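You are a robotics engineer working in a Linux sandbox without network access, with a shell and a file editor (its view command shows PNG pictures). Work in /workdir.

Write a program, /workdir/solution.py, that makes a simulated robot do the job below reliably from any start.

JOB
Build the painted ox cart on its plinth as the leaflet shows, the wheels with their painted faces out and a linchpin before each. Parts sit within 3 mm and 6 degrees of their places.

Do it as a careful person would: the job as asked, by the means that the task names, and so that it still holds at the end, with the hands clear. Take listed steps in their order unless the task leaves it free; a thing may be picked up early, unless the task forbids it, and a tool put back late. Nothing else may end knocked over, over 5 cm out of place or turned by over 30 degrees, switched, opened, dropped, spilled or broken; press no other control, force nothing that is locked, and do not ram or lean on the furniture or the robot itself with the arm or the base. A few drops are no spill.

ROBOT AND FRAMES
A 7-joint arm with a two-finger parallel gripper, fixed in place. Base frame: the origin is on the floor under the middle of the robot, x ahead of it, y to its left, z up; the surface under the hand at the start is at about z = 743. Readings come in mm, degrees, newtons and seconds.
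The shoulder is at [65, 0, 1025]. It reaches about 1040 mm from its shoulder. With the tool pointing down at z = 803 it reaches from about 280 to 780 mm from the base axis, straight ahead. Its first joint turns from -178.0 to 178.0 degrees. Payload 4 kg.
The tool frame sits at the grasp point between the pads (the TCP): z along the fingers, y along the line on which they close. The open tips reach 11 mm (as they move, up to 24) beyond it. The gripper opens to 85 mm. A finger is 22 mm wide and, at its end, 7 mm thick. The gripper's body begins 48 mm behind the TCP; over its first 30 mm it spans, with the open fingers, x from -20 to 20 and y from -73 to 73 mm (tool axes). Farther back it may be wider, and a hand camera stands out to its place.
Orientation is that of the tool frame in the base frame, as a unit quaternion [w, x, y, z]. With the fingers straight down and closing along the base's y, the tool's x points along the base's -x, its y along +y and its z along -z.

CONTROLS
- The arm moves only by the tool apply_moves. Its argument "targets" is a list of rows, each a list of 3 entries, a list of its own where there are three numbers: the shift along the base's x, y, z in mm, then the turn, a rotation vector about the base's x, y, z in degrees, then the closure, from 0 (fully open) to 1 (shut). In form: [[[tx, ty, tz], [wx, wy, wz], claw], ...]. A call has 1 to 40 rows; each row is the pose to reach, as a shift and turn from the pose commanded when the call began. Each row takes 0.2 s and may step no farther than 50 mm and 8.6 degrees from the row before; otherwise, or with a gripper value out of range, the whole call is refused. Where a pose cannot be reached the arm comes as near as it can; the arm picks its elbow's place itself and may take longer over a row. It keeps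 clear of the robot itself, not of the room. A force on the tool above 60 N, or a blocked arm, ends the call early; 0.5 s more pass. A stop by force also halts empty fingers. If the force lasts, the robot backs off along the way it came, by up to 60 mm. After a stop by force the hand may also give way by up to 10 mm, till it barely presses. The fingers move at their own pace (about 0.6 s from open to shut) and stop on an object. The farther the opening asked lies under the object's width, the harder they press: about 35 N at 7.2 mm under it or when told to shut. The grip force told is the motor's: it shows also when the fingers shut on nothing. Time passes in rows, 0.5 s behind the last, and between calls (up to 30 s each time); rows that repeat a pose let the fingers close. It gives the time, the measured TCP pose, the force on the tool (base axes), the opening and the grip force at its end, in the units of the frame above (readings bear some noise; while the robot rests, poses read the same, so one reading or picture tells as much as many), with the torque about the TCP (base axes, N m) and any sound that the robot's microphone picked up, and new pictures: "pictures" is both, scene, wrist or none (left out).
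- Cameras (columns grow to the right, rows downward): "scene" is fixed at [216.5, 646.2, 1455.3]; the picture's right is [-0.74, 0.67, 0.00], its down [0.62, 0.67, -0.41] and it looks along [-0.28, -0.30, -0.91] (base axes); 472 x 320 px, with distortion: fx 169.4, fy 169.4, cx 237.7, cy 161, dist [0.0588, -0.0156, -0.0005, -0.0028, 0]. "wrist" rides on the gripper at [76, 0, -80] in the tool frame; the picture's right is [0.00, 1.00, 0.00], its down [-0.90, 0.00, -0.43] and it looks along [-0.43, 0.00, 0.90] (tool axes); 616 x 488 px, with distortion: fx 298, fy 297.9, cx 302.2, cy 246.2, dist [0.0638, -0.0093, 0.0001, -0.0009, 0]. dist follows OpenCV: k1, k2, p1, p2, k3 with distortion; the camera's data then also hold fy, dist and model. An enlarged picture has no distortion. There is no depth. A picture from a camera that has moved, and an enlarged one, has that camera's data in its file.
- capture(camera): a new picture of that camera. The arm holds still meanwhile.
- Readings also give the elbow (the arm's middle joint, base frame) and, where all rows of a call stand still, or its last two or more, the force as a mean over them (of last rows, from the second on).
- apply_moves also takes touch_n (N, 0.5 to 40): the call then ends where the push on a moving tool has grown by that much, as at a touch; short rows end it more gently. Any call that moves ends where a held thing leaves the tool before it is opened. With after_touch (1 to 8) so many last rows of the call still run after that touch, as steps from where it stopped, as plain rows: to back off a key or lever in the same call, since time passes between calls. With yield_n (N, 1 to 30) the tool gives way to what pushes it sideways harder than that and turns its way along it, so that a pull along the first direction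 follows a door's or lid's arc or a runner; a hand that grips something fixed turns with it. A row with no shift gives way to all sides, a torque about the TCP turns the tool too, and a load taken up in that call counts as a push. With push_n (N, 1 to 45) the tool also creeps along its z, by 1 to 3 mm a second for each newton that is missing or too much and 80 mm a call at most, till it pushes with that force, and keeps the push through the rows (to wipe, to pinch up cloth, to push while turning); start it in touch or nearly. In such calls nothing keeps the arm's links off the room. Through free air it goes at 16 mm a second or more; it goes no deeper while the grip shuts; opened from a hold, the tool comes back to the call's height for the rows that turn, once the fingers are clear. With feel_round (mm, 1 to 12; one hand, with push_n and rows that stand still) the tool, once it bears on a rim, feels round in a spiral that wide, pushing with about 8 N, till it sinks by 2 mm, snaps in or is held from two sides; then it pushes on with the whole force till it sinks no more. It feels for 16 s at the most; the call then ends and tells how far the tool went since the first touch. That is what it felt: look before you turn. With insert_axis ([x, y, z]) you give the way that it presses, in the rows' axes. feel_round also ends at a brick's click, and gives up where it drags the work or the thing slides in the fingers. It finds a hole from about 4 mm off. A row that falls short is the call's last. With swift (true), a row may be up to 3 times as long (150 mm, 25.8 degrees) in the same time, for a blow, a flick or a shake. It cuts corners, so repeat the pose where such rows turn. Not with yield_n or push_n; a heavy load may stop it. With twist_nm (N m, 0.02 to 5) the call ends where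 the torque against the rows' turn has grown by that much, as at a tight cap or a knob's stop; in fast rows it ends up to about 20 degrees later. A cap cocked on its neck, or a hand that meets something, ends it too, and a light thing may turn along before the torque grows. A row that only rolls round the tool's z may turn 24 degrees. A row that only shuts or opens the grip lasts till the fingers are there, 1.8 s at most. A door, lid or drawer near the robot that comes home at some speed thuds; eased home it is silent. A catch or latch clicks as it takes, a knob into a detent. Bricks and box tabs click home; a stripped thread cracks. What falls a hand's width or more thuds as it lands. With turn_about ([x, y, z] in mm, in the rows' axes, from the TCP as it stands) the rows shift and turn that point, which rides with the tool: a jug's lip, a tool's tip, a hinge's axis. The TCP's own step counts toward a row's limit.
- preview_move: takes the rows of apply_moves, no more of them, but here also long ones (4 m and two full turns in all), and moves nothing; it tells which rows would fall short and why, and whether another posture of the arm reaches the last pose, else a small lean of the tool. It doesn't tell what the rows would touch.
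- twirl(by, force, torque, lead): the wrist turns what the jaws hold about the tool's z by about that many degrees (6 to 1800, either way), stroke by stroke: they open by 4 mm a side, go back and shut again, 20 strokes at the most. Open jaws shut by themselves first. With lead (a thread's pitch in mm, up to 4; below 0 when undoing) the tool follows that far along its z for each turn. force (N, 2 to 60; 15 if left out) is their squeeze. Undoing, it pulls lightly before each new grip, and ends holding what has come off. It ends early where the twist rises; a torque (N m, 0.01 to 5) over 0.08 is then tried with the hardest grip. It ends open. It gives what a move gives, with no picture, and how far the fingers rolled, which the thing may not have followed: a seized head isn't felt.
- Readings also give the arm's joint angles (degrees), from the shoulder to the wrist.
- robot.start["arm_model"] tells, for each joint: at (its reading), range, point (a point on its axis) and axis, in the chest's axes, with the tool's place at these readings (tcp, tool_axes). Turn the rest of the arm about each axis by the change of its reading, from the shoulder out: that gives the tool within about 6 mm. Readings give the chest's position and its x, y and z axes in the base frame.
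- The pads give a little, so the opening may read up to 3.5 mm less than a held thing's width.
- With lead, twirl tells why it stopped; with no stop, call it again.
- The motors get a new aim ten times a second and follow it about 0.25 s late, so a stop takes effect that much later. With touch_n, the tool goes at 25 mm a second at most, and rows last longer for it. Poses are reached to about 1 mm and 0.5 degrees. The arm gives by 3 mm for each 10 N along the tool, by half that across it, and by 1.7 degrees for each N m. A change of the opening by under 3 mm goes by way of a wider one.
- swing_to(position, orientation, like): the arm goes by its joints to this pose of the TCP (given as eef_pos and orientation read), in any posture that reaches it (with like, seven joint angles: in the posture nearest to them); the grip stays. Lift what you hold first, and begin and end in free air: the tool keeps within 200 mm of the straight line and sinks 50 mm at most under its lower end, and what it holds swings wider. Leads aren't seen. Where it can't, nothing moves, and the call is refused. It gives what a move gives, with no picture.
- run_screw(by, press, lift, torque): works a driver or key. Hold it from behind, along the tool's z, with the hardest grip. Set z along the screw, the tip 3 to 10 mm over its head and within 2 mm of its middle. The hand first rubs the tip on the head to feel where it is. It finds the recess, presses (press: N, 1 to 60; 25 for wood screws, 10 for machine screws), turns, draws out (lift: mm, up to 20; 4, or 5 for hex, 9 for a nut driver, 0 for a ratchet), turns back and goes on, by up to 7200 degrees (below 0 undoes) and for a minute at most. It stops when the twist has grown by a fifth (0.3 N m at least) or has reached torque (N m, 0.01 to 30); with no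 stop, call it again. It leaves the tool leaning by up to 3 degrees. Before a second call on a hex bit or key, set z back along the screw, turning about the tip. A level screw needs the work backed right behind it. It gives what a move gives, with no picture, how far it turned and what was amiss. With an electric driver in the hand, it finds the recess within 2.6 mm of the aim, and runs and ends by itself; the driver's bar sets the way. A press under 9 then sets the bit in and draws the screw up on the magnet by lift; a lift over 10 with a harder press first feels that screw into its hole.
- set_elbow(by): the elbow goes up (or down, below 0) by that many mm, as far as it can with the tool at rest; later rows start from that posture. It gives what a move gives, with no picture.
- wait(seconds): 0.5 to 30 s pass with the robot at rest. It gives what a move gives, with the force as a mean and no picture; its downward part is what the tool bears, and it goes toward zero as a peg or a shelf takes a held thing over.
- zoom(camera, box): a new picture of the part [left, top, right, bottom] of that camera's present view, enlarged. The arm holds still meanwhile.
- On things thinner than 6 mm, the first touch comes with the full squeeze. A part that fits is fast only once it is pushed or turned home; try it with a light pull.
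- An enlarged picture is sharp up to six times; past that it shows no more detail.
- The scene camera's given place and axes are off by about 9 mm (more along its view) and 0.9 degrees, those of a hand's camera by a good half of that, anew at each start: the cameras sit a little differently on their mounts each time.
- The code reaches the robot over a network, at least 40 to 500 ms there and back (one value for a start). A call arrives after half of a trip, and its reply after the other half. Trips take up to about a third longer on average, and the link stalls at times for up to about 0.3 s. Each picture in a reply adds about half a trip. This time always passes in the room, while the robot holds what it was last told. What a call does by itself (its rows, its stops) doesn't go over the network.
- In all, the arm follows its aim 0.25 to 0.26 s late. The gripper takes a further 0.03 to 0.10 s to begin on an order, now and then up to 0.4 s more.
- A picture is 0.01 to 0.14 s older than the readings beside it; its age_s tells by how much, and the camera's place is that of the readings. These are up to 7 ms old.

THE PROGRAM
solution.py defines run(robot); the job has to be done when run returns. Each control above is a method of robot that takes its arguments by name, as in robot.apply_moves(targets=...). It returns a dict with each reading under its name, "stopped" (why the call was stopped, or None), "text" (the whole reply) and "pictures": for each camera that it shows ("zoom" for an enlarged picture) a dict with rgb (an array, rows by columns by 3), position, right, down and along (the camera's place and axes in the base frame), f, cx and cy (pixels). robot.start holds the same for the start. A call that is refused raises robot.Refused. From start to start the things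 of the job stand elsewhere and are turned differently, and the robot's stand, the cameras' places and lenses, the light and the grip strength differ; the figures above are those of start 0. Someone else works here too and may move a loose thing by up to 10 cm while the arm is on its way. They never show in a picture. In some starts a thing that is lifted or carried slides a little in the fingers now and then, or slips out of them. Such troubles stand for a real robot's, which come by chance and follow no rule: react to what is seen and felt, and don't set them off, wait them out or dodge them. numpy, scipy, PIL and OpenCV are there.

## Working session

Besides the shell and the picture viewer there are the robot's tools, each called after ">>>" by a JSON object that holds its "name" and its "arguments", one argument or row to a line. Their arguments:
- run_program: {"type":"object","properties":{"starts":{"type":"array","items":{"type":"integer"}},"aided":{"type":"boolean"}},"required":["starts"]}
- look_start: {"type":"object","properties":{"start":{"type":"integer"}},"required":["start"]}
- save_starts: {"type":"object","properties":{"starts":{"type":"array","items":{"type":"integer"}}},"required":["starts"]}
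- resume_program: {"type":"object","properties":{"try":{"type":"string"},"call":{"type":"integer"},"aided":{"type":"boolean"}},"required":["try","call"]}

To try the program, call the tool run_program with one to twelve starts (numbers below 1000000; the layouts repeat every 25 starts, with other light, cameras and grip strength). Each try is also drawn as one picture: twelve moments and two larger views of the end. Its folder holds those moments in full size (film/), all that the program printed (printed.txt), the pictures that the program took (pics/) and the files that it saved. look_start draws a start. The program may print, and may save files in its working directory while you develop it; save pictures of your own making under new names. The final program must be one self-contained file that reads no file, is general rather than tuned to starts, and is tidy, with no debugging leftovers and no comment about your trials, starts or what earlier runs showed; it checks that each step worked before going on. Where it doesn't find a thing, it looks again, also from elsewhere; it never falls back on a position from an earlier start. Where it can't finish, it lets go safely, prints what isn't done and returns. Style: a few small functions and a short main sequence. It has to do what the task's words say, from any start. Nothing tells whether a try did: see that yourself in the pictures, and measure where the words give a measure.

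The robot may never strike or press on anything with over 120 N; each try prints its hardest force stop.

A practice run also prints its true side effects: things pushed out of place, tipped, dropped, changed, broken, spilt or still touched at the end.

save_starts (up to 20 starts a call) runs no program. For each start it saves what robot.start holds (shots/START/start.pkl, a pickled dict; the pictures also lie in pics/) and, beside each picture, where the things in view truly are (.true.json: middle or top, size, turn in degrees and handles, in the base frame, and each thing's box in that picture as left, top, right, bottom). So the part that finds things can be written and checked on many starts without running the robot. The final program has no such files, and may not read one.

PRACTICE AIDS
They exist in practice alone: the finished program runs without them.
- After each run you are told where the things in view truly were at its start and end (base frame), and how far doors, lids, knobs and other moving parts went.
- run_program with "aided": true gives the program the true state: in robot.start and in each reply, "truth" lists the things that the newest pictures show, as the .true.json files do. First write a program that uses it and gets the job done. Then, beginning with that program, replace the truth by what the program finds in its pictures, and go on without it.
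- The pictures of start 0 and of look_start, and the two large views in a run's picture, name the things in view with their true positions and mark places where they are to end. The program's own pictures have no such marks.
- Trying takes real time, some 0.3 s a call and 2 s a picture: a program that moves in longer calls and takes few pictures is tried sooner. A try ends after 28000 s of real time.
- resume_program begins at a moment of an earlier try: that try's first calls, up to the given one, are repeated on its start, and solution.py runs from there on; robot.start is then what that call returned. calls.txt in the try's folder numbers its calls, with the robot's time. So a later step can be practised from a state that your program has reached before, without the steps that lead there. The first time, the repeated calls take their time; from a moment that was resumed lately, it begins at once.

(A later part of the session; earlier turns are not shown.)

```bash
cd /workdir && cat src/40_arm* src/50_bench*
```

```text
# ---------------------------------------------------------------- the arm

class Setback(Exception):
    """A step did not go as planned."""


def facing_down(yaw, pitch=0.0):
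    """The tool's axes with its x toward yaw; a pitch swings the fingers toward that side."""
    return pose(rz=yaw) @ pose(rx=180) @ pose(ry=pitch)


class Arm:
    """The robot's controls in terms of poses, and a model of the arm with its elbow up."""

    def __init__(self, robot):
        self.robot, self.reading, self.closure = robot, robot.start, 0.0
        self.aim, model = self.pose, robot.start["arm_model"]
        points = np.array(model["point"])
        self.shoulder = np.r_[points[0, :2], points[1, 2]] + robot.start["chest position"]
        self.links = length(np.array([points[3] - points[1], points[5] - points[3], model["tcp"] - points[5]]))
        self.limits = np.array(model["range"], float) + [8, -8]
        self.limits[3] = 19, self.limits[3, 1] + 4

    @property
    def pose(self):
        turn = Rotation.from_quat(np.roll(self.reading["orientation"], -1))
        return pose_of(self.reading["eef_pos"], turn.as_matrix())

    @property
    def width(self):
        return self.reading["gripper_width"]

    def joints(self, tool):
        upper, fore, hand = self.links
        wrist = tool[:3, 3] - hand * tool[:3, 2] - self.shoulder
        bend = np.arccos(np.clip((wrist @ wrist - upper ** 2 - fore ** 2) / (2 * upper * fore), -1, 1))
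        lean = np.arctan2(length(wrist[:2]), wrist[2]) - np.arctan2(fore * np.sin(bend), upper + fore * np.cos(bend))
        rest = (pose(ry=np.degrees(lean + bend), rz=heading(wrist)).T @ tool)[:3, :3]
        roll = wrap(2 * heading(rest[:2, 2])) / 2
        rest = pose(rz=-roll)[:3, :3] @ rest
        return np.array([heading(wrist), np.degrees(lean), 0, np.degrees(bend), -roll,
                         heading(rest[[2, 0], 2]), wrap(heading(rest[1, [1, 0]] * [-1, 1]))])

    def tool_at(self, joints):
        at = pose(*self.shoulder)
        for roll, bend, link in zip(joints[0:6:2] * [1, -1, -1], joints[1::2], self.links):
            at = at @ pose(ry=bend, rz=roll) @ pose(z=link)
        return at @ pose(rz=180 - joints[6])

    def reaches(self, tool):
        joints = self.joints(tool)
        return ((joints > self.limits[:, 0]) & (joints < self.limits[:, 1])).all()

    def call(self, control, aim, **arguments):
        """Runs a control that is to end at the pose aim; tells why it stopped early, if it did."""
        self.reading = getattr(self.robot, control)(**arguments)
        stop, line = self.reading["stopped"], (aim - self.aim)[:3, 3]
        if stop and "row's line" in stop:
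            aim = part_way(self.aim, aim, np.clip(line @ (self.pose - self.aim)[:3, 3] / (line @ line + 1e-9), 0, 1))
        elif stop or length((aim - self.pose)[:3, 3]) > 5 or length(turn_between(aim, self.pose)) > 2:
            aim = self.pose
        self.aim = aim
        return stop

    def follow(self, tools, **options):
        rows = [[(tool - self.aim)[:3, 3].tolist(), turn_between(self.aim, tool).tolist(), self.closure]
                for tool in tools]
        return self.call("apply_moves", tools[-1], targets=rows, **options)

    def move(self, tool, step=20.0, **options):
        """Goes straight to a pose in rows of about step mm; tells why it stopped early, if it did."""
        count = max(length((tool - self.aim)[:3, 3]) / step, length(turn_between(self.aim, tool)) / 5)
        return self.follow(between(self.aim, tool, min(int(count) + 2, 41))[1:], **options) if count > 0.01 else None

    def go(self, tool, step=20.0):
        """Goes straight to a pose through free air."""
        if self.move(tool, step):
            raise Setback(f"a move was stopped: {self.reading['stopped']}")

    def probe(self, tool, step=3.0, force=4.0):
        """Goes slowly toward a pose; tells whether it touched something first."""
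        return bool(self.move(tool, step, touch_n=force))

    def feel_for_hole(self, way):
        """Pushes lightly one way and feels round until what is held sinks in."""
        self.follow([self.aim] * 2, push_n=2.5, feel_round=3, insert_axis=way.tolist())

    def swing(self, tool):
        """Goes to a pose by the joints, in legs that stay near their chords; in rows where a swing is refused."""
        start, end = np.array(self.reading["joint angles"]), self.joints(tool)
        stops = np.linspace(start, end, int(length((end - start) * [1, 0.7, 0.7, 0.7, 0.6, 0.6, 0.4]) / 70) + 2)
        for first, last in zip(stops, stops[1:]):
            via = self.tool_at(last)
            turn = np.roll(Rotation.from_matrix(via[:3, :3]).as_quat(), 1)
            try:
                self.call("swing_to", via, position=via[:3, 3].tolist(), orientation=turn.tolist(), like=last.tolist())
            except self.robot.Refused:
                path = [self.tool_at(joints) for joints in np.linspace(first, last, 40)]
                self.follow(path if length(last - first) > 60 else path[1::2])
            if self.reading["stopped"]:
                raise Setback(f"a swing was stopped: {self.reading['stopped']}")

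    def grip(self, width):
        closure = float(np.clip(1 - width / 85, 0, 1))
        if closure != self.closure:
            self.closure = closure
            self.follow([self.aim] * 2)

    def shifted_to(self, tool, point):
        """The aim that, with no turn, brings a point of the tool's frame where it would be at a pose."""
        return pose_of(put(tool, point) - self.pose[:3, :3] @ point, self.aim[:3, :3])


# ---------------------------------------------------------------- the bench

TABLE = 743.5
CAMERA = pose_of([77, 0, -82], np.c_[[0, 1, 0], [-0.9023, 0, -0.431], [-0.431, 0, 0.9023]])
MAST = Thing("mast", pose())
SLIDING = [5, 5, 0, 0, 0, 3]
SEATED = [0.5, 0.5, 0, 0, 0, 0.7]
SETTLING = [1.5, 1.5, 1.5, 1, 1, 2]
GRIPPED = [3, 0.4, 3, 0.7, 3, 0.7]
SKEWED = [3, 1.5, 3, 4, 3, 1.5]


def lowest(things):
    return min(put(thing.pose, thing.shape.corners)[:, 2].min() for thing in things)


def highest(things):
    return max((put(thing.pose, thing.shape.corners)[:, 2].max() for thing in things), default=TABLE + 150)


def aimed(point, yaw, pitch, distance):
    """The tool's pose that has the camera look at a point from a distance."""
    camera = facing_down(yaw, pitch) @ CAMERA
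    camera[:3, 3] = point - distance * camera[:3, 2]
    return camera @ inv(CAMERA)


class Bench:
    """What is known of the things: they stand in groups that slide as one. The plinth's group is the cart."""

    def __init__(self, robot):
        self.arm, self.lens = Arm(robot), Lens()
        self.table, self.groups, self.area, self.slid = TABLE, [], None, np.zeros(3)
        self.held, self.in_hand, self.held_width = None, None, None

    @property
    def things(self):
        return [thing for group in self.groups for thing in group]

    @property
    def cart(self):
        return next(group for group in self.groups if group[0].name == "plinth")

    def group_of(self, thing):
        return next(group for group in self.groups if thing in group)

    def set_apart(self, part):
        """Takes a part out of its group."""
        self.groups = [[thing for thing in group if thing is not part] for group in self.groups if group != [part]]

    def free_spot(self):
        """A spot at a handy distance, among the places where things stood at the start, that is far from them now."""
        spots = np.mgrid[-200:900:20, -600:900:20].reshape(2, -1).T
        spots = spots[(spots @ self.area[:, :2].T + self.area[:, 2] < -60).all(1)]
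        taken = np.vstack([put(thing.pose, thing.shape.sparse)[:, :2] for thing in self.things])
        room = cKDTree(taken).query(spots)[0]
        far = np.abs(length(spots - self.arm.shoulder[:2]) - 520)
        return np.r_[spots[np.argmax(np.minimum(room, 180) - far ** 2 / 600)], self.table]

    def load(self, tool):
        """The hand and what it holds, with the tool at a pose."""
        hand = Thing("hand", tool, hand_shape(max(round(self.arm.width), 0)))
        return [hand, Thing(self.held.name, tool @ self.in_hand)] if self.held else [hand]

    def look(self):
        picture = self.arm.robot.capture(camera="wrist")["pictures"]["wrist"]
        return View(picture, self.lens, self.load(self.arm.pose))

    # Moving about.

    def overhead(self, tool, height):
        """The pose above this one where nothing of the load is under a height, moved into reach if need be."""
        tool = raised(tool, max(height - lowest(self.load(tool)), 0))
        outward = unit((tool[:3, 3] - self.arm.shoulder) * [1, 1, 0])
        shifted = (motion(outward * by) @ tool for size in range(0, 200, 10) for by in (-size, size))
        return next(filter(self.arm.reaches, shifted), tool)

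    def is_clear(self, tools, gap):
        return all(clearance(rider, [MAST, *self.things], gap) >= gap for tool in tools for rider in self.load(tool))

    def travel(self, goal):
        """Goes to a pose over the tops of the things on the table."""
        arm = self.arm
        ceiling = highest([thing for thing in self.things if thing.name != "leaflet"]) + 20
        for extra in (0, 20, 45, 80, 130, 200):
            up, over = self.overhead(arm.aim, ceiling + extra), self.overhead(goal, ceiling + extra)
            swept = [arm.tool_at(joints) for joints in np.linspace(arm.joints(up), arm.joints(over), 14)]
            if (min(lowest(self.load(tool)) for tool in swept) > ceiling - 5 and self.is_clear(swept[1:-1], 15)
                    and self.is_clear(between(arm.aim, up, 6)[1:] + between(over, goal, 6), 2)):
                arm.go(up)
                arm.swing(over)
                return arm.go(goal)
        raise Setback("there is no clear way for the hand")

    def views_from(self, tools):
        views = []
        for tool in filter(self.arm.reaches, tools):
            try:
                self.travel(tool)
                views.append(self.look())
            except Setback as setback:
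                print(f"A view is left out: {setback}.")
        return views

    # Finding things.

    def wide_views(self, azimuths, radius=560):
        spots = [put(pose(*self.arm.shoulder[:2], rz=azimuth), [radius, 0, TABLE]) for azimuth in azimuths]
        return self.views_from([aimed(spot, azimuth, 25.5, 490) for spot, azimuth in zip(spots, azimuths)])

    def close_views(self, point, stances):
        azimuth = heading(point - self.arm.shoulder)
        return self.views_from([aimed(point, azimuth + yaw, pitch, distance) for yaw, pitch, distance in stances])

    def find_kits(self, views):
        """Places every kit anew; gives the names of those that were not seen."""
        self.groups, missing = [], []
        for kits in (KITS, SMALL_KITS):
            overview = Overview(views, (420, 150), 700, TABLE, self.things)
            for kit in kits:
                rating, things = search(kit, overview, self.things)
                if rating > 0.25:
                    self.groups.append(things)
                elif kit[0][0] != "tin":
                    missing.append(kit[0][0])
        return missing

    def calibrate(self, views, slacks):
        bodies = [Body(group, [5, 5, 1, 0, 0, 2]) for group in self.groups if group[0].name not in ("tin", "leaflet")]
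        fit(bodies, views, self.things, slacks, mount_play=1.0)

    def survey(self):
        """Finds everything on the table, and learns how the camera sits on its mount."""
        views = self.wide_views((78, 50, 22, -6, -34))
        self.lens.balance(views)
        self.find_kits(views)
        if any(group[0].name == "plinth" for group in self.groups):
            views += self.close_views(self.cart[0].middle - [0, 0, 27],
                                      [(90, 0, 280), (0, 0, 240), (-90, 45, 280), (-90, 0, 280)])
        self.calibrate(views, (14, 8, 4, 2, 1))
        if self.find_kits(views):
            views += self.wide_views((-20, 8, 36, 64, 88), 450)
            if missing := self.find_kits(views):
                raise Setback(f"these were not found: {', '.join(missing)}")
        self.calibrate(views, (3, 1.5, 1))
        self.table = np.median([lowest(group) for group in self.groups if group[0].name in KINDS])
        self.area = ConvexHull(np.vstack([put(t.pose, t.shape.corners)[:, :2] for t in self.things])).equations
        for group in self.groups:
            self.settle(group, views)

    def settle(self, group, views):
        """Sets a group that was just found on the table's top, and a wheel in its rest the right way round."""
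        sink = motion([0, 0, self.table - lowest(group)])
        for thing in group:
            thing.pose = sink @ thing.pose
        if group[0].name == "wheel rest" and group[1:] and plain_side(group[1], views, self.things) < 0:
            group[1].pose = group[1].pose @ pose(12, rz=180)

    def find_again(self, group, around):
        """Searches for a group round a point, then on the whole table. A lone part may lie in any of its ways."""
        name, others = group[0].name, [thing for thing in self.things if thing not in group]
        print(f"Looking for the {name}.")
        kits = [[(thing.name, inv(group[0].pose) @ thing.pose) for thing in group]]
        if len(group) == 1 and name in KINDS:
            kits = [lying_kit(name, turn) for turn in KINDS[name].lying]

        def best_in(centre, half):
            overview = Overview(views, centre, half, self.table, others)
            return max((search(kit, overview, others) for kit in kits), key=lambda entry: entry[0])

        views = self.close_views(np.r_[around[:2], self.table], [(0, 15, 380), (40, 25, 380)])
        rating, found = best_in(around, 280) if views else (0, [])
        if rating < 0.4:
            views += self.wide_views((78, 50, 22, -6, -34))
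            rating, found = best_in((420, 150), 700)
        if rating < 0.3:
            raise Setback(f"the {name} was not found")
        for thing, twin in zip(group, found):
            thing.pose = twin.pose
        self.settle(group, views)

    def track(self, group, views):
        """Fits a group to the pictures; tells whether the last of them has it there, or shows too little of it."""
        trial = Body([Thing(thing.name, thing.pose) for thing in group], SLIDING)
        fit([trial], views[-1:], [thing for thing in self.things if thing not in group] + trial.things)
        if trial.quality < 0.35:
            return trial.seen < 20
        change = trial.things[0].pose @ inv(group[0].pose)
        if length(trial.moved[:2]) > 1.5:
            del views[:-1]
        for thing in group:
            thing.pose = change @ thing.pose
        if views[1:]:
            fit([Body(group, SLIDING)], views, self.things, (2, 1))
        return True

    def track_held(self, view, others=(), play=GRIPPED):
        """Fits the held part to a picture, from where it was and from other guesses; farther off if those fail."""
        tool, part = view.riders[0].pose, view.riders[1]
        pads = pose(z=tip_reach(self.held_width) - 6)

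        def attempt(in_hand, handicap=0.0):
            part.pose = tool @ in_hand
            quality = fit([Body([part], play, tool @ pads)], [view], self.things, (4, 2, 1, 0.7))
            return quality - handicap, inv(tool) @ part.pose

        results = [attempt(guess) for guess in (self.in_hand, *others)]
        if max(quality for quality, _ in results) < 0.5:
            slides = [pose(ry=turn) for turn in (-24, -12, 12, 24)] + [pose(x=-7), pose(x=7), pose(z=7)]
            results += [attempt(pads @ slide @ inv(pads) @ self.in_hand, 0.15) for slide in slides]
        quality, in_hand = max(results, key=lambda result: result[0])
        if quality > 0.3:
            self.in_hand = in_hand
        part.pose = tool @ self.in_hand
```

```bash
cd /workdir && cat src/60_plan* src/70_build*; cat dev/overlay.py dev/resume.py lg.sh
```

```text
# ---------------------------------------------------------------- grips and seats

class Kind:
    """How a part may be gripped, how it may lie on the table, and how it goes home.

    The twins are the turns that leave the part the same. It goes home over a depth, the way that its own axes give,
    and it is the point lead that has to be in line.
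    """

    def __init__(self, spots, twins, lying, depth, way=(0, 0, -1), lead=(0, 0, 0)):
        self.spots, self.twins, self.lying = spots, twins, lying
        self.depth, self.way, self.lead = depth, np.array(way), np.array(lead)


def turns(step, axis="rz"):
    return [pose(**{axis: angle}) for angle in range(0, 360, step)]


def across(width, frames, cost=0.0, sides=turns(180)):
    """Spots to grip, the better first: the pads close along each frame's y, on a width."""
    return [(width, cost + 0.4 * rank, frame @ side) for rank, frame in enumerate(frames) for side in sides]


def board_spots(*xs):
    return across(5, [pose(x, 0, 51 - abs(x) / 5) for x in xs]) + across(61, [pose(z=30.5, rx=90)], 6)


UPRIGHT, ON_SIDE = pose(), pose(rx=90)
KINDS = {
    "plinth": Kind(across(16, [pose(0, -210, 80, rz=90)]), [], [UPRIGHT], 0),
    "axle": Kind(across(20, [pose(x, 0, 14) for x in (0, 25, -25)])
                 + across(13, [pose(x, 0, 10, rx=roll) for roll in (90, 78, 102) for x in (72, -72)], 6),
                 turns(180), [UPRIGHT, ON_SIDE], 46),
    "pole": Kind(across(16, [pose(0, y, 7, rz=90 * np.sign(y)) for y in (55, 45, 20, -45, -20, -60)], 0, [pose()])
                 + across(14, [pose(0, y, 7, rx=90) for y in (20, -20, -50)], 6),
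                 [pose(), pose(z=14, ry=180)], [UPRIGHT, pose(ry=90)], 40, lead=(0, 82.5, 7)),
    "bed": Kind(across(40, [pose(0, y, 29, rz=90) for y in (0, 25, -25)]), turns(180), [UPRIGHT], 12),
    "wheel": Kind(across(12, [pose(6, 0, 51, rz=90)]) + across(26, [pose(16)], 6, turns(30, "rx")),
                  turns(15, "rx"), [UPRIGHT, pose(ry=-90), pose(ry=90)], 38, way=(-1, 0, 0)),
    "linchpin": Kind(across(12, [pose(z=z) for z in (12, 9, 15)]) + across(38, [pose(z=1, rx=90)], 6),
                     turns(20), [pose(ry=90)], 18, lead=(0, 0, -16)),
    "stake": Kind(across(18, [pose(z=43)], 0, turns(90)), turns(90), [ON_SIDE], 14, lead=(0, 0, -14)),
    "long board": Kind(board_spots(0, 20, -20), turns(180), [ON_SIDE], 60),
    "short board": Kind(board_spots(0, 10, -10), turns(180), [ON_SIDE], 60),
    "yoke": Kind(across(16, [pose(z=17)]) + across(14, [pose(x, 0, 16.8, rx=90) for x in (35, -35)], 6),
                 turns(180), [UPRIGHT, ON_SIDE], 22),
}

# The leaflet's steps: a part, the part that it sits on, and its seat there.
STEPS = [("axle", "plinth", pose(z=66.8)), ("pole", "axle", pose(0, -82.5, 20)), ("bed", "plinth", pose(z=100.8)),
         *[("wheel", "axle", side @ pose(58.5, 0, 9.7)) for side in turns(180)],
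         *[("linchpin", "axle", side @ pose(84, 0, 16.5)) for side in turns(180)],
         *[("stake", "bed", pose(45 * i, 69 * j, 16)) for i, j in FOUR],
         *[("long board", "bed", side @ pose(45, 0, 16, rz=90)) for side in turns(180)],
         *[("short board", "bed", side @ pose(0, 69, 16)) for side in turns(180)],
         ("yoke", "plinth", pose(0, -210, 94.8))]


class Seat:
    """A place for a part: a pose on a host (None: on the table), which it reaches over a depth along a way."""

    def __init__(self, host, at, depth, way=(0, 0, -1), lead=(0, 0, 0), twin=pose(), cost=0.0):
        self.host, self.at, self.twin, self.cost = host, at, twin, cost
        self.depth, self.own_way, self.lead = depth, np.array(way), np.array(lead)

    @property
    def frame(self):
        return self.host.pose if self.host else np.eye(4)

    @property
    def way(self):
        return self.frame[:3, :3] @ self.own_way

    def pose(self, out=0.0):
        """The part's pose on the seat, or a distance before it."""
        return self.frame @ motion(-out * self.own_way) @ self.at @ self.twin


class PoleSeat(Seat):
    """The pole lies in the axle's notch and points at the plinth's front peg."""

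    def __init__(self, plinth, *args, **options):
        super().__init__(*args, **options)
        self.plinth = plinth

    @property
    def frame(self):
        peg_in_host = put(inv(self.host.pose) @ self.plinth.pose, [0, -210, 0])
        return self.host.pose @ pose(rz=heading(peg_in_host) + 90)


def seats_for(bench, name, host_name, at):
    """A step's seat, once for each of the part's twins."""
    kind, host = KINDS[name], next(thing for thing in bench.cart if thing.name == host_name)
    make = partial(PoleSeat, bench.cart[0]) if name == "pole" else Seat
    return [make(host, at, kind.depth, at[:3, :3] @ kind.way, kind.lead, twin) for twin in kind.twins]


class Grip:
    """A way to take a part: hold is the tool's pose on it, once the pads have tipped the part by slant."""

    def __init__(self, part, hold, slant, width, cost):
        self.part, self.hold, self.slant, self.width, self.cost = part, hold, slant, width, cost
        self.opening = None

    @property
    def tool(self):
        return self.part.pose @ self.slant @ self.hold


def lean_of(tool):
    return np.degrees(np.arccos(np.clip(-tool[2, 2], -1, 1)))


def lean_cost(tool):
    return (lean_of(tool) / 25) ** 2 if lean_of(tool) < 95 else np.inf


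def strain(arm, tool):
    """What a pose costs: a lean, a stretched arm and a far turn of the first joint count against it."""
    joints = arm.joints(tool)
    return lean_cost(tool) + (max(35 - joints[3], 0) / 12) ** 2 + (max(joints[0] - 92, 0) / 6) ** 2


def withdrawn(tool, by):
    """The pose after sliding off what lies between the pads: upward, or backward if one pad is under it."""
    upward = unit([0, 0, 1] - tool[2, 1] * tool[:3, 1])
    return motion(by * (upward if abs(tool[2, 1]) < 0.6 else -tool[:3, 2])) @ tool


def room_for(tool, width, things):
    """What it costs that the hand is cramped at a pose, and the best of a few openings for it."""
    best = (np.inf, 0)
    for gap, price in ((8, 0), (5, 0.3), (3, 1.5)):
        opening, room = min(width + 2 * gap, 85), 5
        for by in (0, 12, 30, 60):
            hand = Thing("hand", withdrawn(tool, by), hand_shape(opening))
            room = clearance(hand, [MAST, *things], room) if room > 1.2 and lowest([hand]) > TABLE else 0
        if room > 1.2:
            best = min(best, (price + (5 - room) ** 2 / 4, opening))
        if room > 2.9:
            break
    return best


def pads_on(spot, width, floor):
    """How far the tool stands back from a spot so that the finger tips clear the floor, and how deep they bite."""
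    room = spot[2, 3] - floor - 1.6 - (width / 2 + 12) * abs(spot[2, 1])
    bite = min(8, room / (abs(spot[2, 0]) - spot[2, 2]))
    inset = min(11, (room + bite * spot[2, 2]) / max(abs(spot[2, 0]), 1e-3))
    return pose(x=(11 - inset) * np.sign(spot[2, 0]), z=bite - tip_reach(width)), bite


def grips_on(arm, part):
    """The grips within reach on a part as it lies. A part too far out is tipped toward the robot as the pads close."""
    floor = lowest([part])
    for (width, cost, frame), pitch in itertools.product(KINDS[part.name].spots, range(-180, 180, 10)):
        spot = part.pose @ frame @ facing_down(0, pitch)
        if lean_of(spot) > 62:
            continue
        pivot = np.r_[spot[:2, 3], floor if width < 6 else spot[2, 3]]
        for tilt in sorted(range(-21, 22, 3), key=abs):
            tip = motion(turn=tilt * unit(np.cross([0, 0, 1], spot[:3, 1])), about=pivot)
            back, bite = pads_on(tip @ spot, width, floor)
            tool = tip @ spot @ back
            if bite > 2.2 and arm.reaches(tool) and arm.reaches(withdrawn(tool, 25)):
                yield Grip(part, inv(part.pose) @ spot @ back, inv(part.pose) @ tip @ part.pose, width,
                           cost + strain(arm, tool) + (tilt / 3) ** 2 + max(4.5 - bite, 0) ** 2 / 4)
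                break


def choose_seat(bench, hold, width, seats, limit=np.inf):
    """The cheapest of the seats for a part held so: its cost, the seat (or None) and the opening to let go with."""
    arm, options, best = bench.arm, [], (limit, None, 0)
    for seat in seats:
        home = seat.pose() @ hold
        if seat.cost + lean_cost(home) < limit and arm.reaches(home) and arm.reaches(seat.pose(seat.depth + 12) @ hold):
            options.append((seat.cost + strain(arm, home), seat, home))
    for cost, seat, home in sorted(options, key=lambda option: option[0]):
        if cost < best[0]:
            price, opening = room_for(home, width, bench.things)
            if cost + price < best[0]:
                best = (cost + price, seat, opening)
    return best


def choose_grip(bench, parts, seats=None, limit=np.inf):
    """The cheapest grip on one of the parts that (if seats are given) can bring it to one of them, or None."""
    best = None
    for grip in sorted((grip for part in parts for grip in grips_on(bench.arm, part)), key=lambda grip: grip.cost):
        if seats and grip.cost + min(seat.cost + lean_cost(seat.pose() @ grip.hold) for seat in seats) > limit - 0.01:
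            continue
        price, grip.opening = room_for(grip.tool, grip.width, [t for t in bench.things if t is not grip.part])
        grip.cost += price
        if seats is not None and grip.cost < limit:
            cost, seat, _ = choose_seat(bench, grip.hold, grip.width, seats, limit - grip.cost)
            grip.cost += cost if seat else np.inf
        if grip.cost < limit:
            best, limit = grip, grip.cost
    return best


def within_reach(arm, name, seats, shift=(0, 0, 0)):
    """Tells whether a part, in its best grip, can be brought over one of the seats, were they shifted."""
    holds = [KINDS[name].spots[0][2] @ facing_down(0, pitch) @ pose(z=-16) for pitch in (0, 20, -20)]
    return any(arm.reaches(motion(shift) @ seat.pose(seat.depth + 20) @ hold) for seat in seats for hold in holds)


def lying_kit(name, turn):
    """A part alone, in one of its ways to lie, with its middle over the origin."""
    thing = Thing(name, turn)
    return [(name, motion(-np.r_[thing.middle[:2], lowest([thing])]) @ turn)]


def rests_for(bench, name):
    """Places to set a part down and take a new grip: free slots of the rack for a board, else a free spot."""
    if "board" in name:
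        rack, *boards = next(group for group in bench.groups if group[0].name == "board rack")
        slots = [at for _, at in BOARD_SLOTS if all(length((rack.pose @ at - b.pose)[:3, 3]) > 30 for b in boards)]
        on_end = lying_kit(name, pose(ry=90))[0][1]
        return [Seat(rack, slot @ side @ stand, 12) for slot in slots for side in turns(180)
                for stand in ([on_end, UPRIGHT] if name == "short board" or slot[1, 3] > 0 else [on_end])]
    spot, (_, stand) = bench.free_spot(), *lying_kit(name, KINDS[name].lying[0])
    return [Seat(None, motion(spot) @ turn @ stand, 0) for turn in turns(30) if name != "wheel"]


def detours_for(bench, name, seats):
    """The rests from where a part can be brought to one of the seats, once for each of its twins."""
    detours = []
    for rest in rests_for(bench, name):
        if clearance(Thing(name, rest.pose(20)), bench.things) > 5:
            if grip := choose_grip(bench, [Thing(name, rest.pose())], seats, 20):
                detours += [Seat(rest.host, rest.at, rest.depth, twin=twin, cost=grip.cost) for twin in KINDS[name].twins]
    return detours


# ---------------------------------------------------------------- building

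def watch(bench, thing, views):
    """Adds a picture to the views; fits what is held, and a thing with its group. A group that is gone is sought."""
    views.append(bench.look())
    if bench.held:
        bench.track_held(views[-1])
    if thing:
        group = bench.group_of(thing)
        if not bench.track(group, views):
            bench.find_again(group, thing.middle)
            raise Setback(f"the {group[0].name} was not where it had been")
        if thing is not group[0]:
            fit([Body([thing], SEATED)], views[-2:], bench.things, (1.5, 1, 0.7))


def let_go(bench, opening, top):
    """Opens the fingers, slides them off and rises over a height."""
    arm, bench.held = bench.arm, None
    arm.grip(opening)
    arm.probe(withdrawn(arm.aim, 25), 4, 8)
    arm.go(bench.overhead(arm.aim, top + 30))


def grasp(bench, grip):
    """Comes down on a part, looking at it on the way, and shuts the fingers on it."""
    arm, part, views = bench.arm, grip.part, []
    top = highest([part])
    above = top + 8 - lowest([Thing("hand", grip.tool, hand_shape(grip.opening))])
    arm.grip(grip.opening)
    bench.travel(bench.overhead(grip.tool, top + 70))
    watch(bench, part, views)
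    arm.go(withdrawn(grip.tool, above))
    watch(bench, part, views)
    arm.go(withdrawn(grip.tool, above - 4))
    if not arm.probe(grip.tool) or length((grip.tool - arm.pose)[:3, 3]) < 2.5:
        arm.grip(0)
        if -4 < arm.width - grip.width < 6:
            return
    let_go(bench, grip.opening, top)
    raise Setback(f"the fingers did not get hold of the {part.name}")


def fetch(bench, grip):
    """Picks a part up and sees how it sits in the fingers. Gives the seat that it came from."""
    arm, part, base = bench.arm, grip.part, bench.group_of(grip.part)[0]
    grasp(bench, grip)
    origin = Seat(None, part.pose, 0) if base is part else Seat(base, inv(base.pose) @ part.pose, 20)
    untipped = inv(arm.pose) @ part.pose
    bench.set_apart(part)
    bench.held, bench.in_hand, bench.held_width = part, inv(grip.hold), grip.width
    arm.go(withdrawn(arm.aim, 25), step=4)
    arm.go(bench.overhead(arm.aim, TABLE + 50))
    if length(turn_between(untipped, bench.in_hand)) > 2:
        bench.track_held(bench.look(), between(bench.in_hand, untipped, 4)[1:], SKEWED)
    return origin


def offset_to(bench, seat):
    """How far the held part still has to go to a seat, and the shift that would bring it in line."""
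    miss = put(seat.pose(), seat.lead) - put(bench.arm.pose @ bench.in_hand, seat.lead)
    return miss @ seat.way, miss - (miss @ seat.way) * seat.way


def line_up(bench, seat, out, aside=(0, 0, 0)):
    """Brings the held part to a distance before its seat."""
    arm, tool = bench.arm, motion(aside) @ seat.pose(out) @ inv(bench.in_hand)
    if length(turn_between(arm.pose, tool)) < 0.6:
        tool = arm.shifted_to(tool, put(bench.in_hand, seat.lead))
    arm.go(tool)


def insert(bench, seat):
    """Feeds the held part home. Where it catches, the hand feels for the way in, looks, and lines it up again."""
    arm, out, aside = bench.arm, seat.depth + 3, np.zeros(3)
    for _ in range(7):
        line_up(bench, seat, out, aside)
        arm.probe(motion((out + 2.5) * seat.way) @ arm.aim, step=1.3, force=3)
        caught_at, _ = offset_to(bench, seat)
        if caught_at > 2:
            arm.feel_for_hole(seat.way)
        watch(bench, seat.host, [])
        gap, miss = offset_to(bench, seat)
        note("gap", caught_at, gap, inv(seat.pose()) @ arm.pose @ bench.in_hand)
        if gap < 2 and length(miss) < 3:
            return
        out, aside = max(gap, 0) + 2.5, -miss * (gap < caught_at - 2)
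        if length(miss) > 3:
            break
    arm.probe(motion((gap - seat.depth - 10) * seat.way) @ arm.aim, force=15)
    raise Setback(f"the {bench.held.name} does not go home")


def confirm(bench, part, seat):
    """Tells whether the pictures show a part, just let go, on its seat; if in doubt, from more sides."""
    views = [bench.look()]
    for stances in ([], [(40, 10, 230), (-40, 10, 230)]):
        views += bench.close_views(part.middle, stances)
        bench.track(bench.group_of(seat.host), views[-1:])
        quality = fit([Body([part], SETTLING)], views, bench.things, (4, 2, 1))
        error = length(put(part.pose, part.shape.corners) - put(seat.pose(), part.shape.corners)).max()
        note("confirm", quality, error, inv(seat.pose()) @ part.pose)
        if quality > 0.3 and error < 4:
            return True
    return False


def deliver(bench, seat, opening):
    """Carries the held part to a seat, looking at it on the way, sets it there and lets go."""
    arm, part, views = bench.arm, bench.held, []
    top = highest(bench.group_of(seat.host)) if seat.host else TABLE + 30
    near = seat.pose(seat.depth + 12) @ inv(bench.in_hand)
    aside = near[:3, 1] * [1, 1, 0] * np.sign(near[:3, 1] @ (arm.shoulder - near[:3, 3])) * 70
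    bench.travel(bench.overhead(motion(aside) @ near, top + 25))
    watch(bench, seat.host, views)
    arm.go(bench.overhead(seat.pose(seat.depth + 12) @ inv(bench.in_hand), top + 15))
    for out in (12, 5):
        line_up(bench, seat, seat.depth + out)
        watch(bench, seat.host, views)
    insert(bench, seat)
    part.pose = arm.pose @ bench.in_hand
    bench.groups.append([part])
    let_go(bench, opening, highest([part]))
    if seat.host:
        if not confirm(bench, part, seat):
            raise Setback(f"the {part.name} did not stay on its seat")
        bench.set_apart(part)
        bench.group_of(seat.host).append(part)
        part.pose = seat.frame @ seat.at


def slide_plinth(bench, shifts):
    """Slides the plinth by its front post, by the first of the shifts that there is room for."""
    arm, cart = bench.arm, bench.cart
    others = [MAST, *(thing for thing in bench.things if thing not in cart)]
    free = (shift for shift in shifts if all(clearance(Thing(thing.name, motion(shift * share) @ thing.pose), others) > 3
                                             for thing in cart for share in (0.3, 0.65, 1)))
    shift, grip = next(free, None), choose_grip(bench, cart[:1])
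    if shift is None or grip is None:
        return
    grasp(bench, grip)
    arm.go(motion(shift) @ arm.aim, step=4)
    for thing in cart:
        thing.pose = motion(shift) @ thing.pose
    bench.slid += shift
    let_go(bench, grip.opening, highest(cart))
    watch(bench, cart[0], [])


def bring_into_reach(bench, name, seats):
    """Draws the plinth nearer if a seat is too far out; before the last step, it goes back to near its old place."""
    arm, slid = bench.arm, bench.slid
    if name == STEPS[-1][0] and length(slid) > 35:
        slide_plinth(bench, [-slid * share for share in (1, 1 - 30 / length(slid))])
    if not within_reach(arm, name, seats):
        inward = unit((arm.shoulder - seats[0].pose()[:3, 3]) * [1, 1, 0])
        shifts = (put(pose(rz=turn), size * inward) for size in range(10, 200, 10) for turn in (0, 20, -20, 40, -40))
        slide_plinth(bench, (shift for shift in shifts if within_reach(arm, name, seats, shift - 6 * inward)))


def plan(bench, name, seats):
    """A grip on a loose part of this name and where to take it: to the seats, or to a rest for a better grip."""
    parts = [thing for thing in bench.things if thing.name == name and thing not in bench.cart]
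    detours = lru_cache(lambda: detours_for(bench, name, seats))
    for limit, is_direct in itertools.product((10.5, 20, np.inf), (True, False)):
        targets = seats if is_direct else detours()
        if grip := choose_grip(bench, parts, targets, limit):
            note("plan", name, grip.cost, grip.tool, grip.width, grip.opening, grip.slant, is_direct)
            return grip, targets
    raise Setback(f"there is no grip that brings the {name} to its seat")


def recover(bench):
    """After a setback: a part that has left the fingers is looked for."""
    arm = bench.arm
    arm.follow([arm.aim] * 3)
    if bench.held and arm.width < 1.2:
        part, bench.held = bench.held, None
        note("DROPPED", part.name)
        bench.find_again([part], arm.pose[:3, 3])
        bench.groups.append([part])


def mount(bench, name, host_name, at):
    """Does one step of the leaflet."""
    seats = seats_for(bench, name, host_name, at)
    for _ in range(8):
        try:
            if not bench.held:
                bring_into_reach(bench, name, seats)
                grip, targets = plan(bench, name, seats)
                origin = fetch(bench, grip)
            _, seat, opening = choose_seat(bench, inv(bench.in_hand), grip.width, targets)
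            deliver(bench, seat or origin, opening or grip.opening)
            if seat in seats:
                return
        except Setback as setback:
            print(f"Setback: {setback}.")
            recover(bench)
    raise Setback(f"the {name} could not be seated")


def run(robot):
    bench = Bench(robot)
    bench.survey()
    for step in STEPS:
        mount(bench, *step)


# ======== development overlay ========
import pickle, time, os, traceback, warnings
warnings.simplefilter("ignore")
np.set_printoptions(suppress=True, precision=2, linewidth=200)
_LOG = open("log.txt", "w"); _REC = []; _S = dict(n=0, bench=None, calls=0)
def desc(M):
    return '[%.1f %.1f %.1f | %.1f %.1f %.1f]' % (*M[:3, 3], *Rotation.from_matrix(M[:3, :3]).as_euler('xyz', degrees=True))
def _fmt(x):
    if isinstance(x, np.ndarray) and x.shape == (4, 4): return desc(x)
    if isinstance(x, (float, np.floating)): return '%.2f' % x
    return str(x)
def note(*a):
    b = _S['bench']
    _LOG.write('%6.1f c%-3d %s\n' % (b.arm.reading['time'] if b else 0, _S['calls'], ' '.join(map(_fmt, a)))); _LOG.flush()
_print = print
def print(*a):
    note('PRINT', *a); _print(*a)
_init = Bench.__init__
def _binit(self, robot):
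    _init(self, robot); _S['bench'] = self
Bench.__init__ = _binit
_call = Arm.call
def _c(self, control, aim, **k):
    try: r = _call(self, control, aim, **k)
    except self.robot.Refused as e:
        note('   REFUSED', control, str(e)[:150], aim, np.round(k.get('like', []))); raise
    finally: _S['calls'] += 1
    ex = {a: b for a, b in k.items() if a not in ('targets', 'position', 'orientation', 'like')}
    t = k.get('targets')
    note('   .', control[:5], (len(t), np.round(t[-1][0], 1).tolist(), round(t[-1][2], 2)) if t else '', ex or '', self.pose, 'e', (self.pose - aim)[:3, 3].round(1), 'w%.1f' % self.width,
         'F', self.reading.get('ft_force'), (r or '')[:75])
    if (r and 'as much as was asked' not in r) or 'feel_round' in k or 'sound' in self.reading['text'] or 'thud' in self.reading['text']: note('     TEXT', self.reading['text'].replace('\n', ' / ')[:700])
    return r
Arm.call = _c
_look = Bench.look
def _l(self):
    cap = self.arm.robot.capture; got = {}
    class R:
        def __getattr__(s, n): return getattr(rob, n)
        def capture(s, **k):
            got.update(cap(**k)); return got
    rob = self.arm.robot; self.arm.robot = R()
    try: v = _look(self)
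    finally: self.arm.robot = rob
    _S['n'] += 1; _S['calls'] += 1; v.n = _S['n']; v.truth = got.get('truth')
    pic = dict(got['pictures']['wrist']); pic['rgb'] = cv2.imencode('.jpg', pic['rgb'], [1, 97, cv2.IMWRITE_JPEG_SAMPLING_FACTOR, cv2.IMWRITE_JPEG_SAMPLING_FACTOR_444])[1]
    _REC.append(dict(n=v.n, pic=pic, tool=self.arm.pose, width=self.arm.width, truth=v.truth, mount=self.lens.mount, gains=self.lens.gains, call=_S['calls'],
                     groups=[[(t.name, t.pose) for t in g] for g in self.groups], held=self.held and self.held.name, in_hand=self.in_hand, fits=[]))
    note('  look', v.n)
    return v
Bench.look = _l
_fit = fit
def fit(bodies, views, scene, *a, **k):
    q = _fit(bodies, views, scene, *a, **k)
    if len(bodies) < 3 and hasattr(views[-1], 'n') and not _S.get('search'):
        for b in bodies:
            note('     fit', [v.n for v in views], b.things[0].name, len(b.things), 'q', b.quality, 'n', b.seen, b.moved)
            _REC[views[-1].n - 1]['fits'].append(([(t.name, t.pose) for t in b.things], b.quality))
    elif len(bodies) > 3:
        note('mount', views[0].lens.mount, views[0].lens.gains, ' '.join('%s %.2f z%.1f;' % (b.things[0].name, b.quality, b.things[0].pose[2, 3] - TABLE) for b in bodies))
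    return q
_search = search
def search(kit, *a, **k):
    _S['search'] = 1; r = _search(kit, *a, **k); _S['search'] = 0; note('   search', kit[0][0], r[0], r[1][0].pose if r[1] else ''); return r
_run = run
def run(robot):
    t0 = time.process_time()
    try: _run(robot)
    except Exception:
        note(traceback.format_exc()); _print(traceback.format_exc()[-400:])
    finally:
        note('cpu', time.process_time() - t0); pickle.dump(_REC, open('rec.pkl', 'wb'))
import glob
def restore(robot, run, call, closure=1.0):
    R = pickle.load(open(sorted(glob.glob(f'/workdir/runs/{run}*'))[0] + '/rec.pkl', 'rb'))
    r = next((r for r in R if r['call'] > call), R[-1])
    b = Bench(robot); b.groups = [[Thing(*t) for t in g] for g in r['groups']]; b.lens.mount = r['mount']; b.lens.gains = r['gains']
    b.arm.closure = closure; _S['calls'] = call
    if r['held']: b.held = Thing(r['held'], r['tool'] @ r['in_hand']); b.in_hand = r['in_hand']
    return b
#!/bin/bash
# brief log of a run folder
d=$(ls -d /workdir/runs/$1* | head -1); grep -v "search\| \. \|look\|  fit" $d/log.txt | cut -c1-${2:-200}
```

View /workdir/start0/pics/000_scene.png

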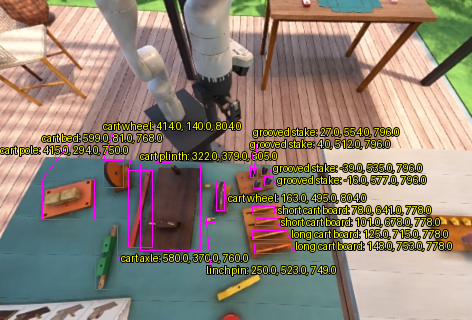

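```bash
cd /workdir && ls runs | head -100; nproc; free -g; for f in dev/util.py dev/show.py dev/crop.py dev/inh.py dev/p1.py dev/dr.py dev/e_drop.py; do echo "#### $f"; cat $f; done; ls tmp | head -50
```

```text
002_start1
004_start6
005_start6
006_start2
007_start2
008_start2
009_start2
010_start0
010_start1
010_start4
010_start7
011_start1
011_start12
011_start15
011_start17
011_start7
011_start8
012_start1
012_start15
013_start1
013_start7
013_start8
014_start15
015_start15
016_start15
017_start15
018_start2
018_start3
018_start5
018_start7
019_start7
020_start1
020_start7
021_start1
021_start10
021_start11
021_start14
021_start15
021_start19
021_start2
021_start22
021_start4
021_start6
021_start7
021_start9
022_start10
022_start11
022_start14
022_start16
022_start19
022_start22
022_start6
022_start9
2
               total        used        free      shared  buff/cache   available
Mem:               3           0           3           0           0           3
Swap:              0           0           0
#### dev/util.py
import glob,json,sys,pickle,time,os
import numpy as np
from PIL import Image
np.set_printoptions(suppress=True,precision=2,linewidth=160)
for _f in sorted(glob.glob('/workdir/src/*.py')): exec(compile(open(_f).read(),_f,'exec'))
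sys.path.insert(0,'/workdir')
from mont import mont
def loadpic(f):
    d=json.load(open(f[:-3]+'json')); d={k:(np.array(v) if isinstance(v,list) else v) for k,v in d.items()}; d['rgb']=np.array(Image.open(f).convert('RGB')); return d
CAM0=pose_of([77,0,-82],np.c_[[0,1,0],[-.9023,0,-.431],[-.431,0,.9023]])
def loadview(f,lens,w=85):
    v=View(loadpic(f),lens); v.name=f; v.riders=[Thing('hand',v.reported@inv(CAM0),hand_shape(w))]; return v
def draw(v,things,scene,S=1,crop=None):
    im=cv2.resize(np.clip(v.rgb,0,255).astype(np.uint8),None,fx=S,fy=S,interpolation=cv2.INTER_CUBIC)
    for t in things:
        P,N,a,b=outline(t,v,scene)
        if not len(P): continue
        uv=v.project(put(t.pose,P)); off,w=match_edges(v,uv,N,a,b,3)
        for p,o,ww in zip(uv,off,w):
            c=(0,255,0) if ww>0 and abs(o)<1.2 else (255,255,0) if ww>0 else (255,0,255)
            x,y=((p+.5)*S-.5).round().astype(int); im[y:y+1+(S>1),x:x+1+(S>1)]=c
    return im
def desc(M):
    return '%7.1f %7.1f %6.1f | %6.1f %6.1f %6.1f'%(*M[:3,3],*Rotation.from_matrix(M[:3,:3]).as_euler('xyz',degrees=True))
def loadrec(run):
    d=sorted(glob.glob(f'/workdir/runs/{run}*'))[0]
    return pickle.load(open(d+'/rec.pkl','rb'))
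class FakeRobot: start=pickle.load(open('/workdir/shots/0/start.pkl','rb'))
def bench_at(r):
    b=Bench(FakeRobot); b.groups=[[Thing(*t) for t in g] for g in r['groups']]; b.lens.mount=r['mount']; b.lens.gains=r['gains']
    b.arm.reading=dict(b.arm.reading); b.arm.reading.update(eef_pos=r['tool'][:3,3],orientation=np.roll(Rotation.from_matrix(r['tool'][:3,:3]).as_quat(),1),gripper_width=r['width'])
    if r['held']: b.held=Thing(r['held'],r['tool']@r['in_hand']); b.in_hand=r['in_hand']
    return b
def view_at(r,b=None):
    b=b or bench_at(r); p=dict(r['pic']); p['rgb']=cv2.imdecode(p['rgb'],1); return View(p,b.lens,b.load(r['tool']))
#### dev/show.py
from util import *
R=loadrec(sys.argv[1]); ims=[]; raw='raw' in sys.argv
for n in map(int,sys.argv[2].split(',')):
    r=R[n-1]; b=bench_at(r); v=view_at(r,b); th=b.things
    for things,q in r['fits']:
        for name,P in things:
            c=[t for t in th+v.riders if t.name==name]
            if c: min(c,key=lambda t:length((t.pose-P)[:3,3])).pose=P
    im=draw(v,[] if raw else [t for t in th+v.riders[1:] if t.name!='leaflet'],th,int(sys.argv[4]) if len(sys.argv)>4 else 1)
    cv2.putText(im,str(n),(5,20),0,.7,(255,255,0),2); ims.append(im)
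mont(ims,'../tmp/a.png',int(sys.argv[3]) if len(sys.argv)>3 else 3)
#### dev/crop.py
from util import *
# python crop.py RUN n1,n2 x0,y0,x1,y1 scale cols [raw]
R=loadrec(sys.argv[1]); ims=[]; raw='raw' in sys.argv; S=int(sys.argv[4]); x0,y0,x1,y1=map(int,sys.argv[3].split(','))
for n in map(int,sys.argv[2].split(',')):
    r=R[n-1]; b=bench_at(r); v=view_at(r,b); th=b.things
    for things,q in r['fits']:
        for name,P in things:
            c=[t for t in th+v.riders if t.name==name]
            if c and not ('prior' in sys.argv): min(c,key=lambda t:length((t.pose-P)[:3,3])).pose=P
    im=draw(v,[] if raw else [t for t in th+v.riders[1:] if t.name!='leaflet'],th,S)[y0*S:y1*S,x0*S:x1*S].copy()
    cv2.putText(im,str(n),(5,20),0,.7,(255,255,0),2); ims.append(im)
mont(ims,'../tmp/a.png',int(sys.argv[5]))
#### dev/inh.py
from util import *
# in-hand history per carried part
for run in sys.argv[1:]:
    R=loadrec(run); print(run); last=None; line=''
    for r in R:
        if not r['held']:
            if line: print(line)
            line=''; last=None; continue
        if last is None: last=r['in_hand']; line='  %-11s n%-3d w%.1f'%(r['held'],r['n'],r['width'])
        f=[(q,P) for things,q in r['fits'] for name,P in things if name==r['held'] and len(things)==1]
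        if not f: continue
        q,P=max(f,key=lambda x:x[0]); ih=inv(r['tool'])@P; pad=np.array([0,0,tip_reach(r['width'])-6])
        d=put(ih@inv(last),pad)-pad; t=turn_between(last,ih)
        line+=' | %.2f x%.1f z%.1f p%.1f'%(q,d[0],d[2],t[1])
    if line: print(line)
#### dev/p1.py
from data import *
import util
util.note=lambda *a:None
class R: start=pickle.load(open('../shots/0/start.pkl','rb'))
def mk(r):
    G,_,_=pickle.load(open(f'../tmp/{r}.pkl','rb')); b=Bench(R); b.groups=[[Thing(*t) for t in g] for g in G]
    for g in b.groups:
        m=motion([0,0,TABLE-lowest(g)])
        for t in g: t.pose=m@t.pose
    b.area=ConvexHull(np.vstack([put(t.pose,t.shape.corners)[:,:2] for t in b.things])).equations
    return b
def fake_draw(b):
    util.grasp=lambda b,g:None; b.arm.go=lambda *a,**k:None; util.let_go=lambda *a:None; util.watch=lambda *a:None
fake=lambda:0
def do(b,name,hn,at,thr=4):
    seats=seats_for(b,name,hn,at); fake_draw(b)
    for k in range(3):
        t0=time.time(); p0=b.cart[0].pose
        try: bring_into_reach(b,name,seats); g,T=plan(b,name,seats)
        except Setback: print('  ',name,'NONE %.1f'%(time.time()-t0)); part=[t for t in b.things if t.name==name and t not in b.cart][0]; break
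        part=g.part; tool=g.tool; b.set_apart(part); c,seat,op=choose_seat(b,g.hold,g.width,T)
        mv=length((b.cart[0].pose-p0)[:3,3])
        if g.cost>thr or time.time()-t0>4 or mv or seat not in seats: print('  ',name,'%.1f'%g.cost,'lean %d %d'%(lean_of(tool),lean_of(seat.pose()@g.hold)),'w',g.width,g.opening,op,'cam',int(np.sign(tool[2,0])),'tilt %d'%length(turn_between(np.eye(4),g.slant)),'t%.0f'%(time.time()-t0),'DRAW %d'%mv if mv else '','' if seat in seats else 'DETOUR')
        if seat in seats: break
        part.pose=seat.pose()
        if seat.host: b.group_of(seat.host).append(part)
        else: b.groups.append([part])
    b.set_apart(part); part.pose=seats[0].frame@at; b.cart.append(part)
if __name__=='__main__':
  for r in sys.argv[1:] or RUNS:
    b=mk(r); print(r)
    for st in STEPS: do(b,*st)
#### dev/dr.py
from util import *
TN={'yoke':'ox yoke','stake':'grooved stake','long board':'long cart board','short board':'short cart board','wheel':'cart wheel','axle':'cart axle','pole':'cart pole','linchpin':'linchpin','bed':'cart bed'}
def tl(t): return t['things'] if isinstance(t,dict) else t
def drops(pat='022'):
    for d in sorted(glob.glob(f'/workdir/runs/{pat}*')):
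        R=pickle.load(open(d+'/rec.pkl','rb'))
        for l in open(d+'/drops.txt'):
            e=json.loads(l); e['run']=d.split('/')[-1]; e['recs']=[R[n-1] for n in e['views']]
            if not e['recs']: continue
            known=[put(P,SHAPES[n].middle) for g in e['recs'][0]['groups'] for n,P in g if n==e['name']]
            c=[t for r in e['recs'] for t in tl(r['truth']) if t['name']==TN[e['name']] and all(length(k-t['centre'])>12 for k in known)]
            e['truth']=min(c,key=lambda t:length(np.array(t['centre'])-e['p0'])) if c else None
            yield e
if __name__=='__main__':
    by={}
    for e in drops():
        t=e['truth']; by.setdefault(e['name'],[]).append((e['h'],'h%d:'%e['h']+('gone' if not t else 'd%d t%d z%d'%(length((np.array(t['centre'])-e['p0'])[:2]),t['tilt'],t['foot_top_z'][0]-743))))
    for n,l in by.items(): print(n,' | '.join(s for _,s in sorted(l)))
#### dev/e_drop.py

import json, resource
def _run(robot):
    b = Bench(robot); arm = b.arm; out = open('drops.txt', 'w'); b.survey()
    rng = np.random.default_rng(int(abs(robot.start['eef_pos'][0] * 1000 + robot.start['ft_force'][0] * 100)))
    note('mem', resource.getrusage(resource.RUSAGE_SELF).ru_maxrss)
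    done = []
    for k, name in enumerate(['yoke', 'stake', 'long board', 'short board', 'stake', 'wheel', 'wheel', 'axle', 'pole', 'linchpin']):
        try:
            parts = [t for t in b.things if t.name == name]
            grip = choose_grip(b, parts, None, 6)
            if not grip: continue
            part = grip.part; grasp(b, grip); b.set_apart(part); p0 = part.middle
            arm.go(withdrawn(arm.aim, 25), step=4)
            if k == 6:
                d = put(pose(rz=rng.uniform(0, 360)), [1, 0, 0]); d = unit(unit((b.cart[0].middle - p0) * [1, 1, 0]) * .3 + d)
                way = [motion(d * s + [0, 0, 8]) @ arm.aim for s in np.arange(20, 101, 20)]; at = rng.integers(1, 4); h = -1
            else:
                at = rng.integers(0, 7); way = [raised(arm.aim, s) for s in np.arange(20, 161, 20)]; h = 25 + 20 * at + 20
            rows = [[(t - arm.aim)[:3, 3].tolist(), [0, 0, 0], 1.0 if i < at else 1 - (grip.width + 14) / 85] for i, t in enumerate(way)]
            arm.closure = rows[-1][2]; arm.call('apply_moves', way[-1], targets=rows); arm.follow([arm.aim] * 15)
            views = b.close_views(np.r_[p0[:2], TABLE + 15], [(0, 0, 330), (80, 0, 330), (-80, 0, 330)])
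            out.write(json.dumps(dict(name=name, h=int(h), p0=p0.tolist(), views=[v.n for v in views])) + '\n'); out.flush()
        except Exception as s:
            note('ERR', traceback.format_exc())
    note('mem', resource.getrusage(resource.RUSAGE_SELF).ru_maxrss)
010_start0.pkl
010_start4.pkl
011_start12.pkl
011_start15.pkl
011_start17.pkl
013_start1.pkl
013_start7.pkl
013_start8.pkl
018_start2.pkl
018_start3.pkl
018_start5.pkl
018_start7.pkl
a.png
b.png
c.png
d.png
l1.png
l2.png
mem.txt
pa.txt
pb.txt
sc.png
w0.png
w12.png
w4.png
wr.png
```

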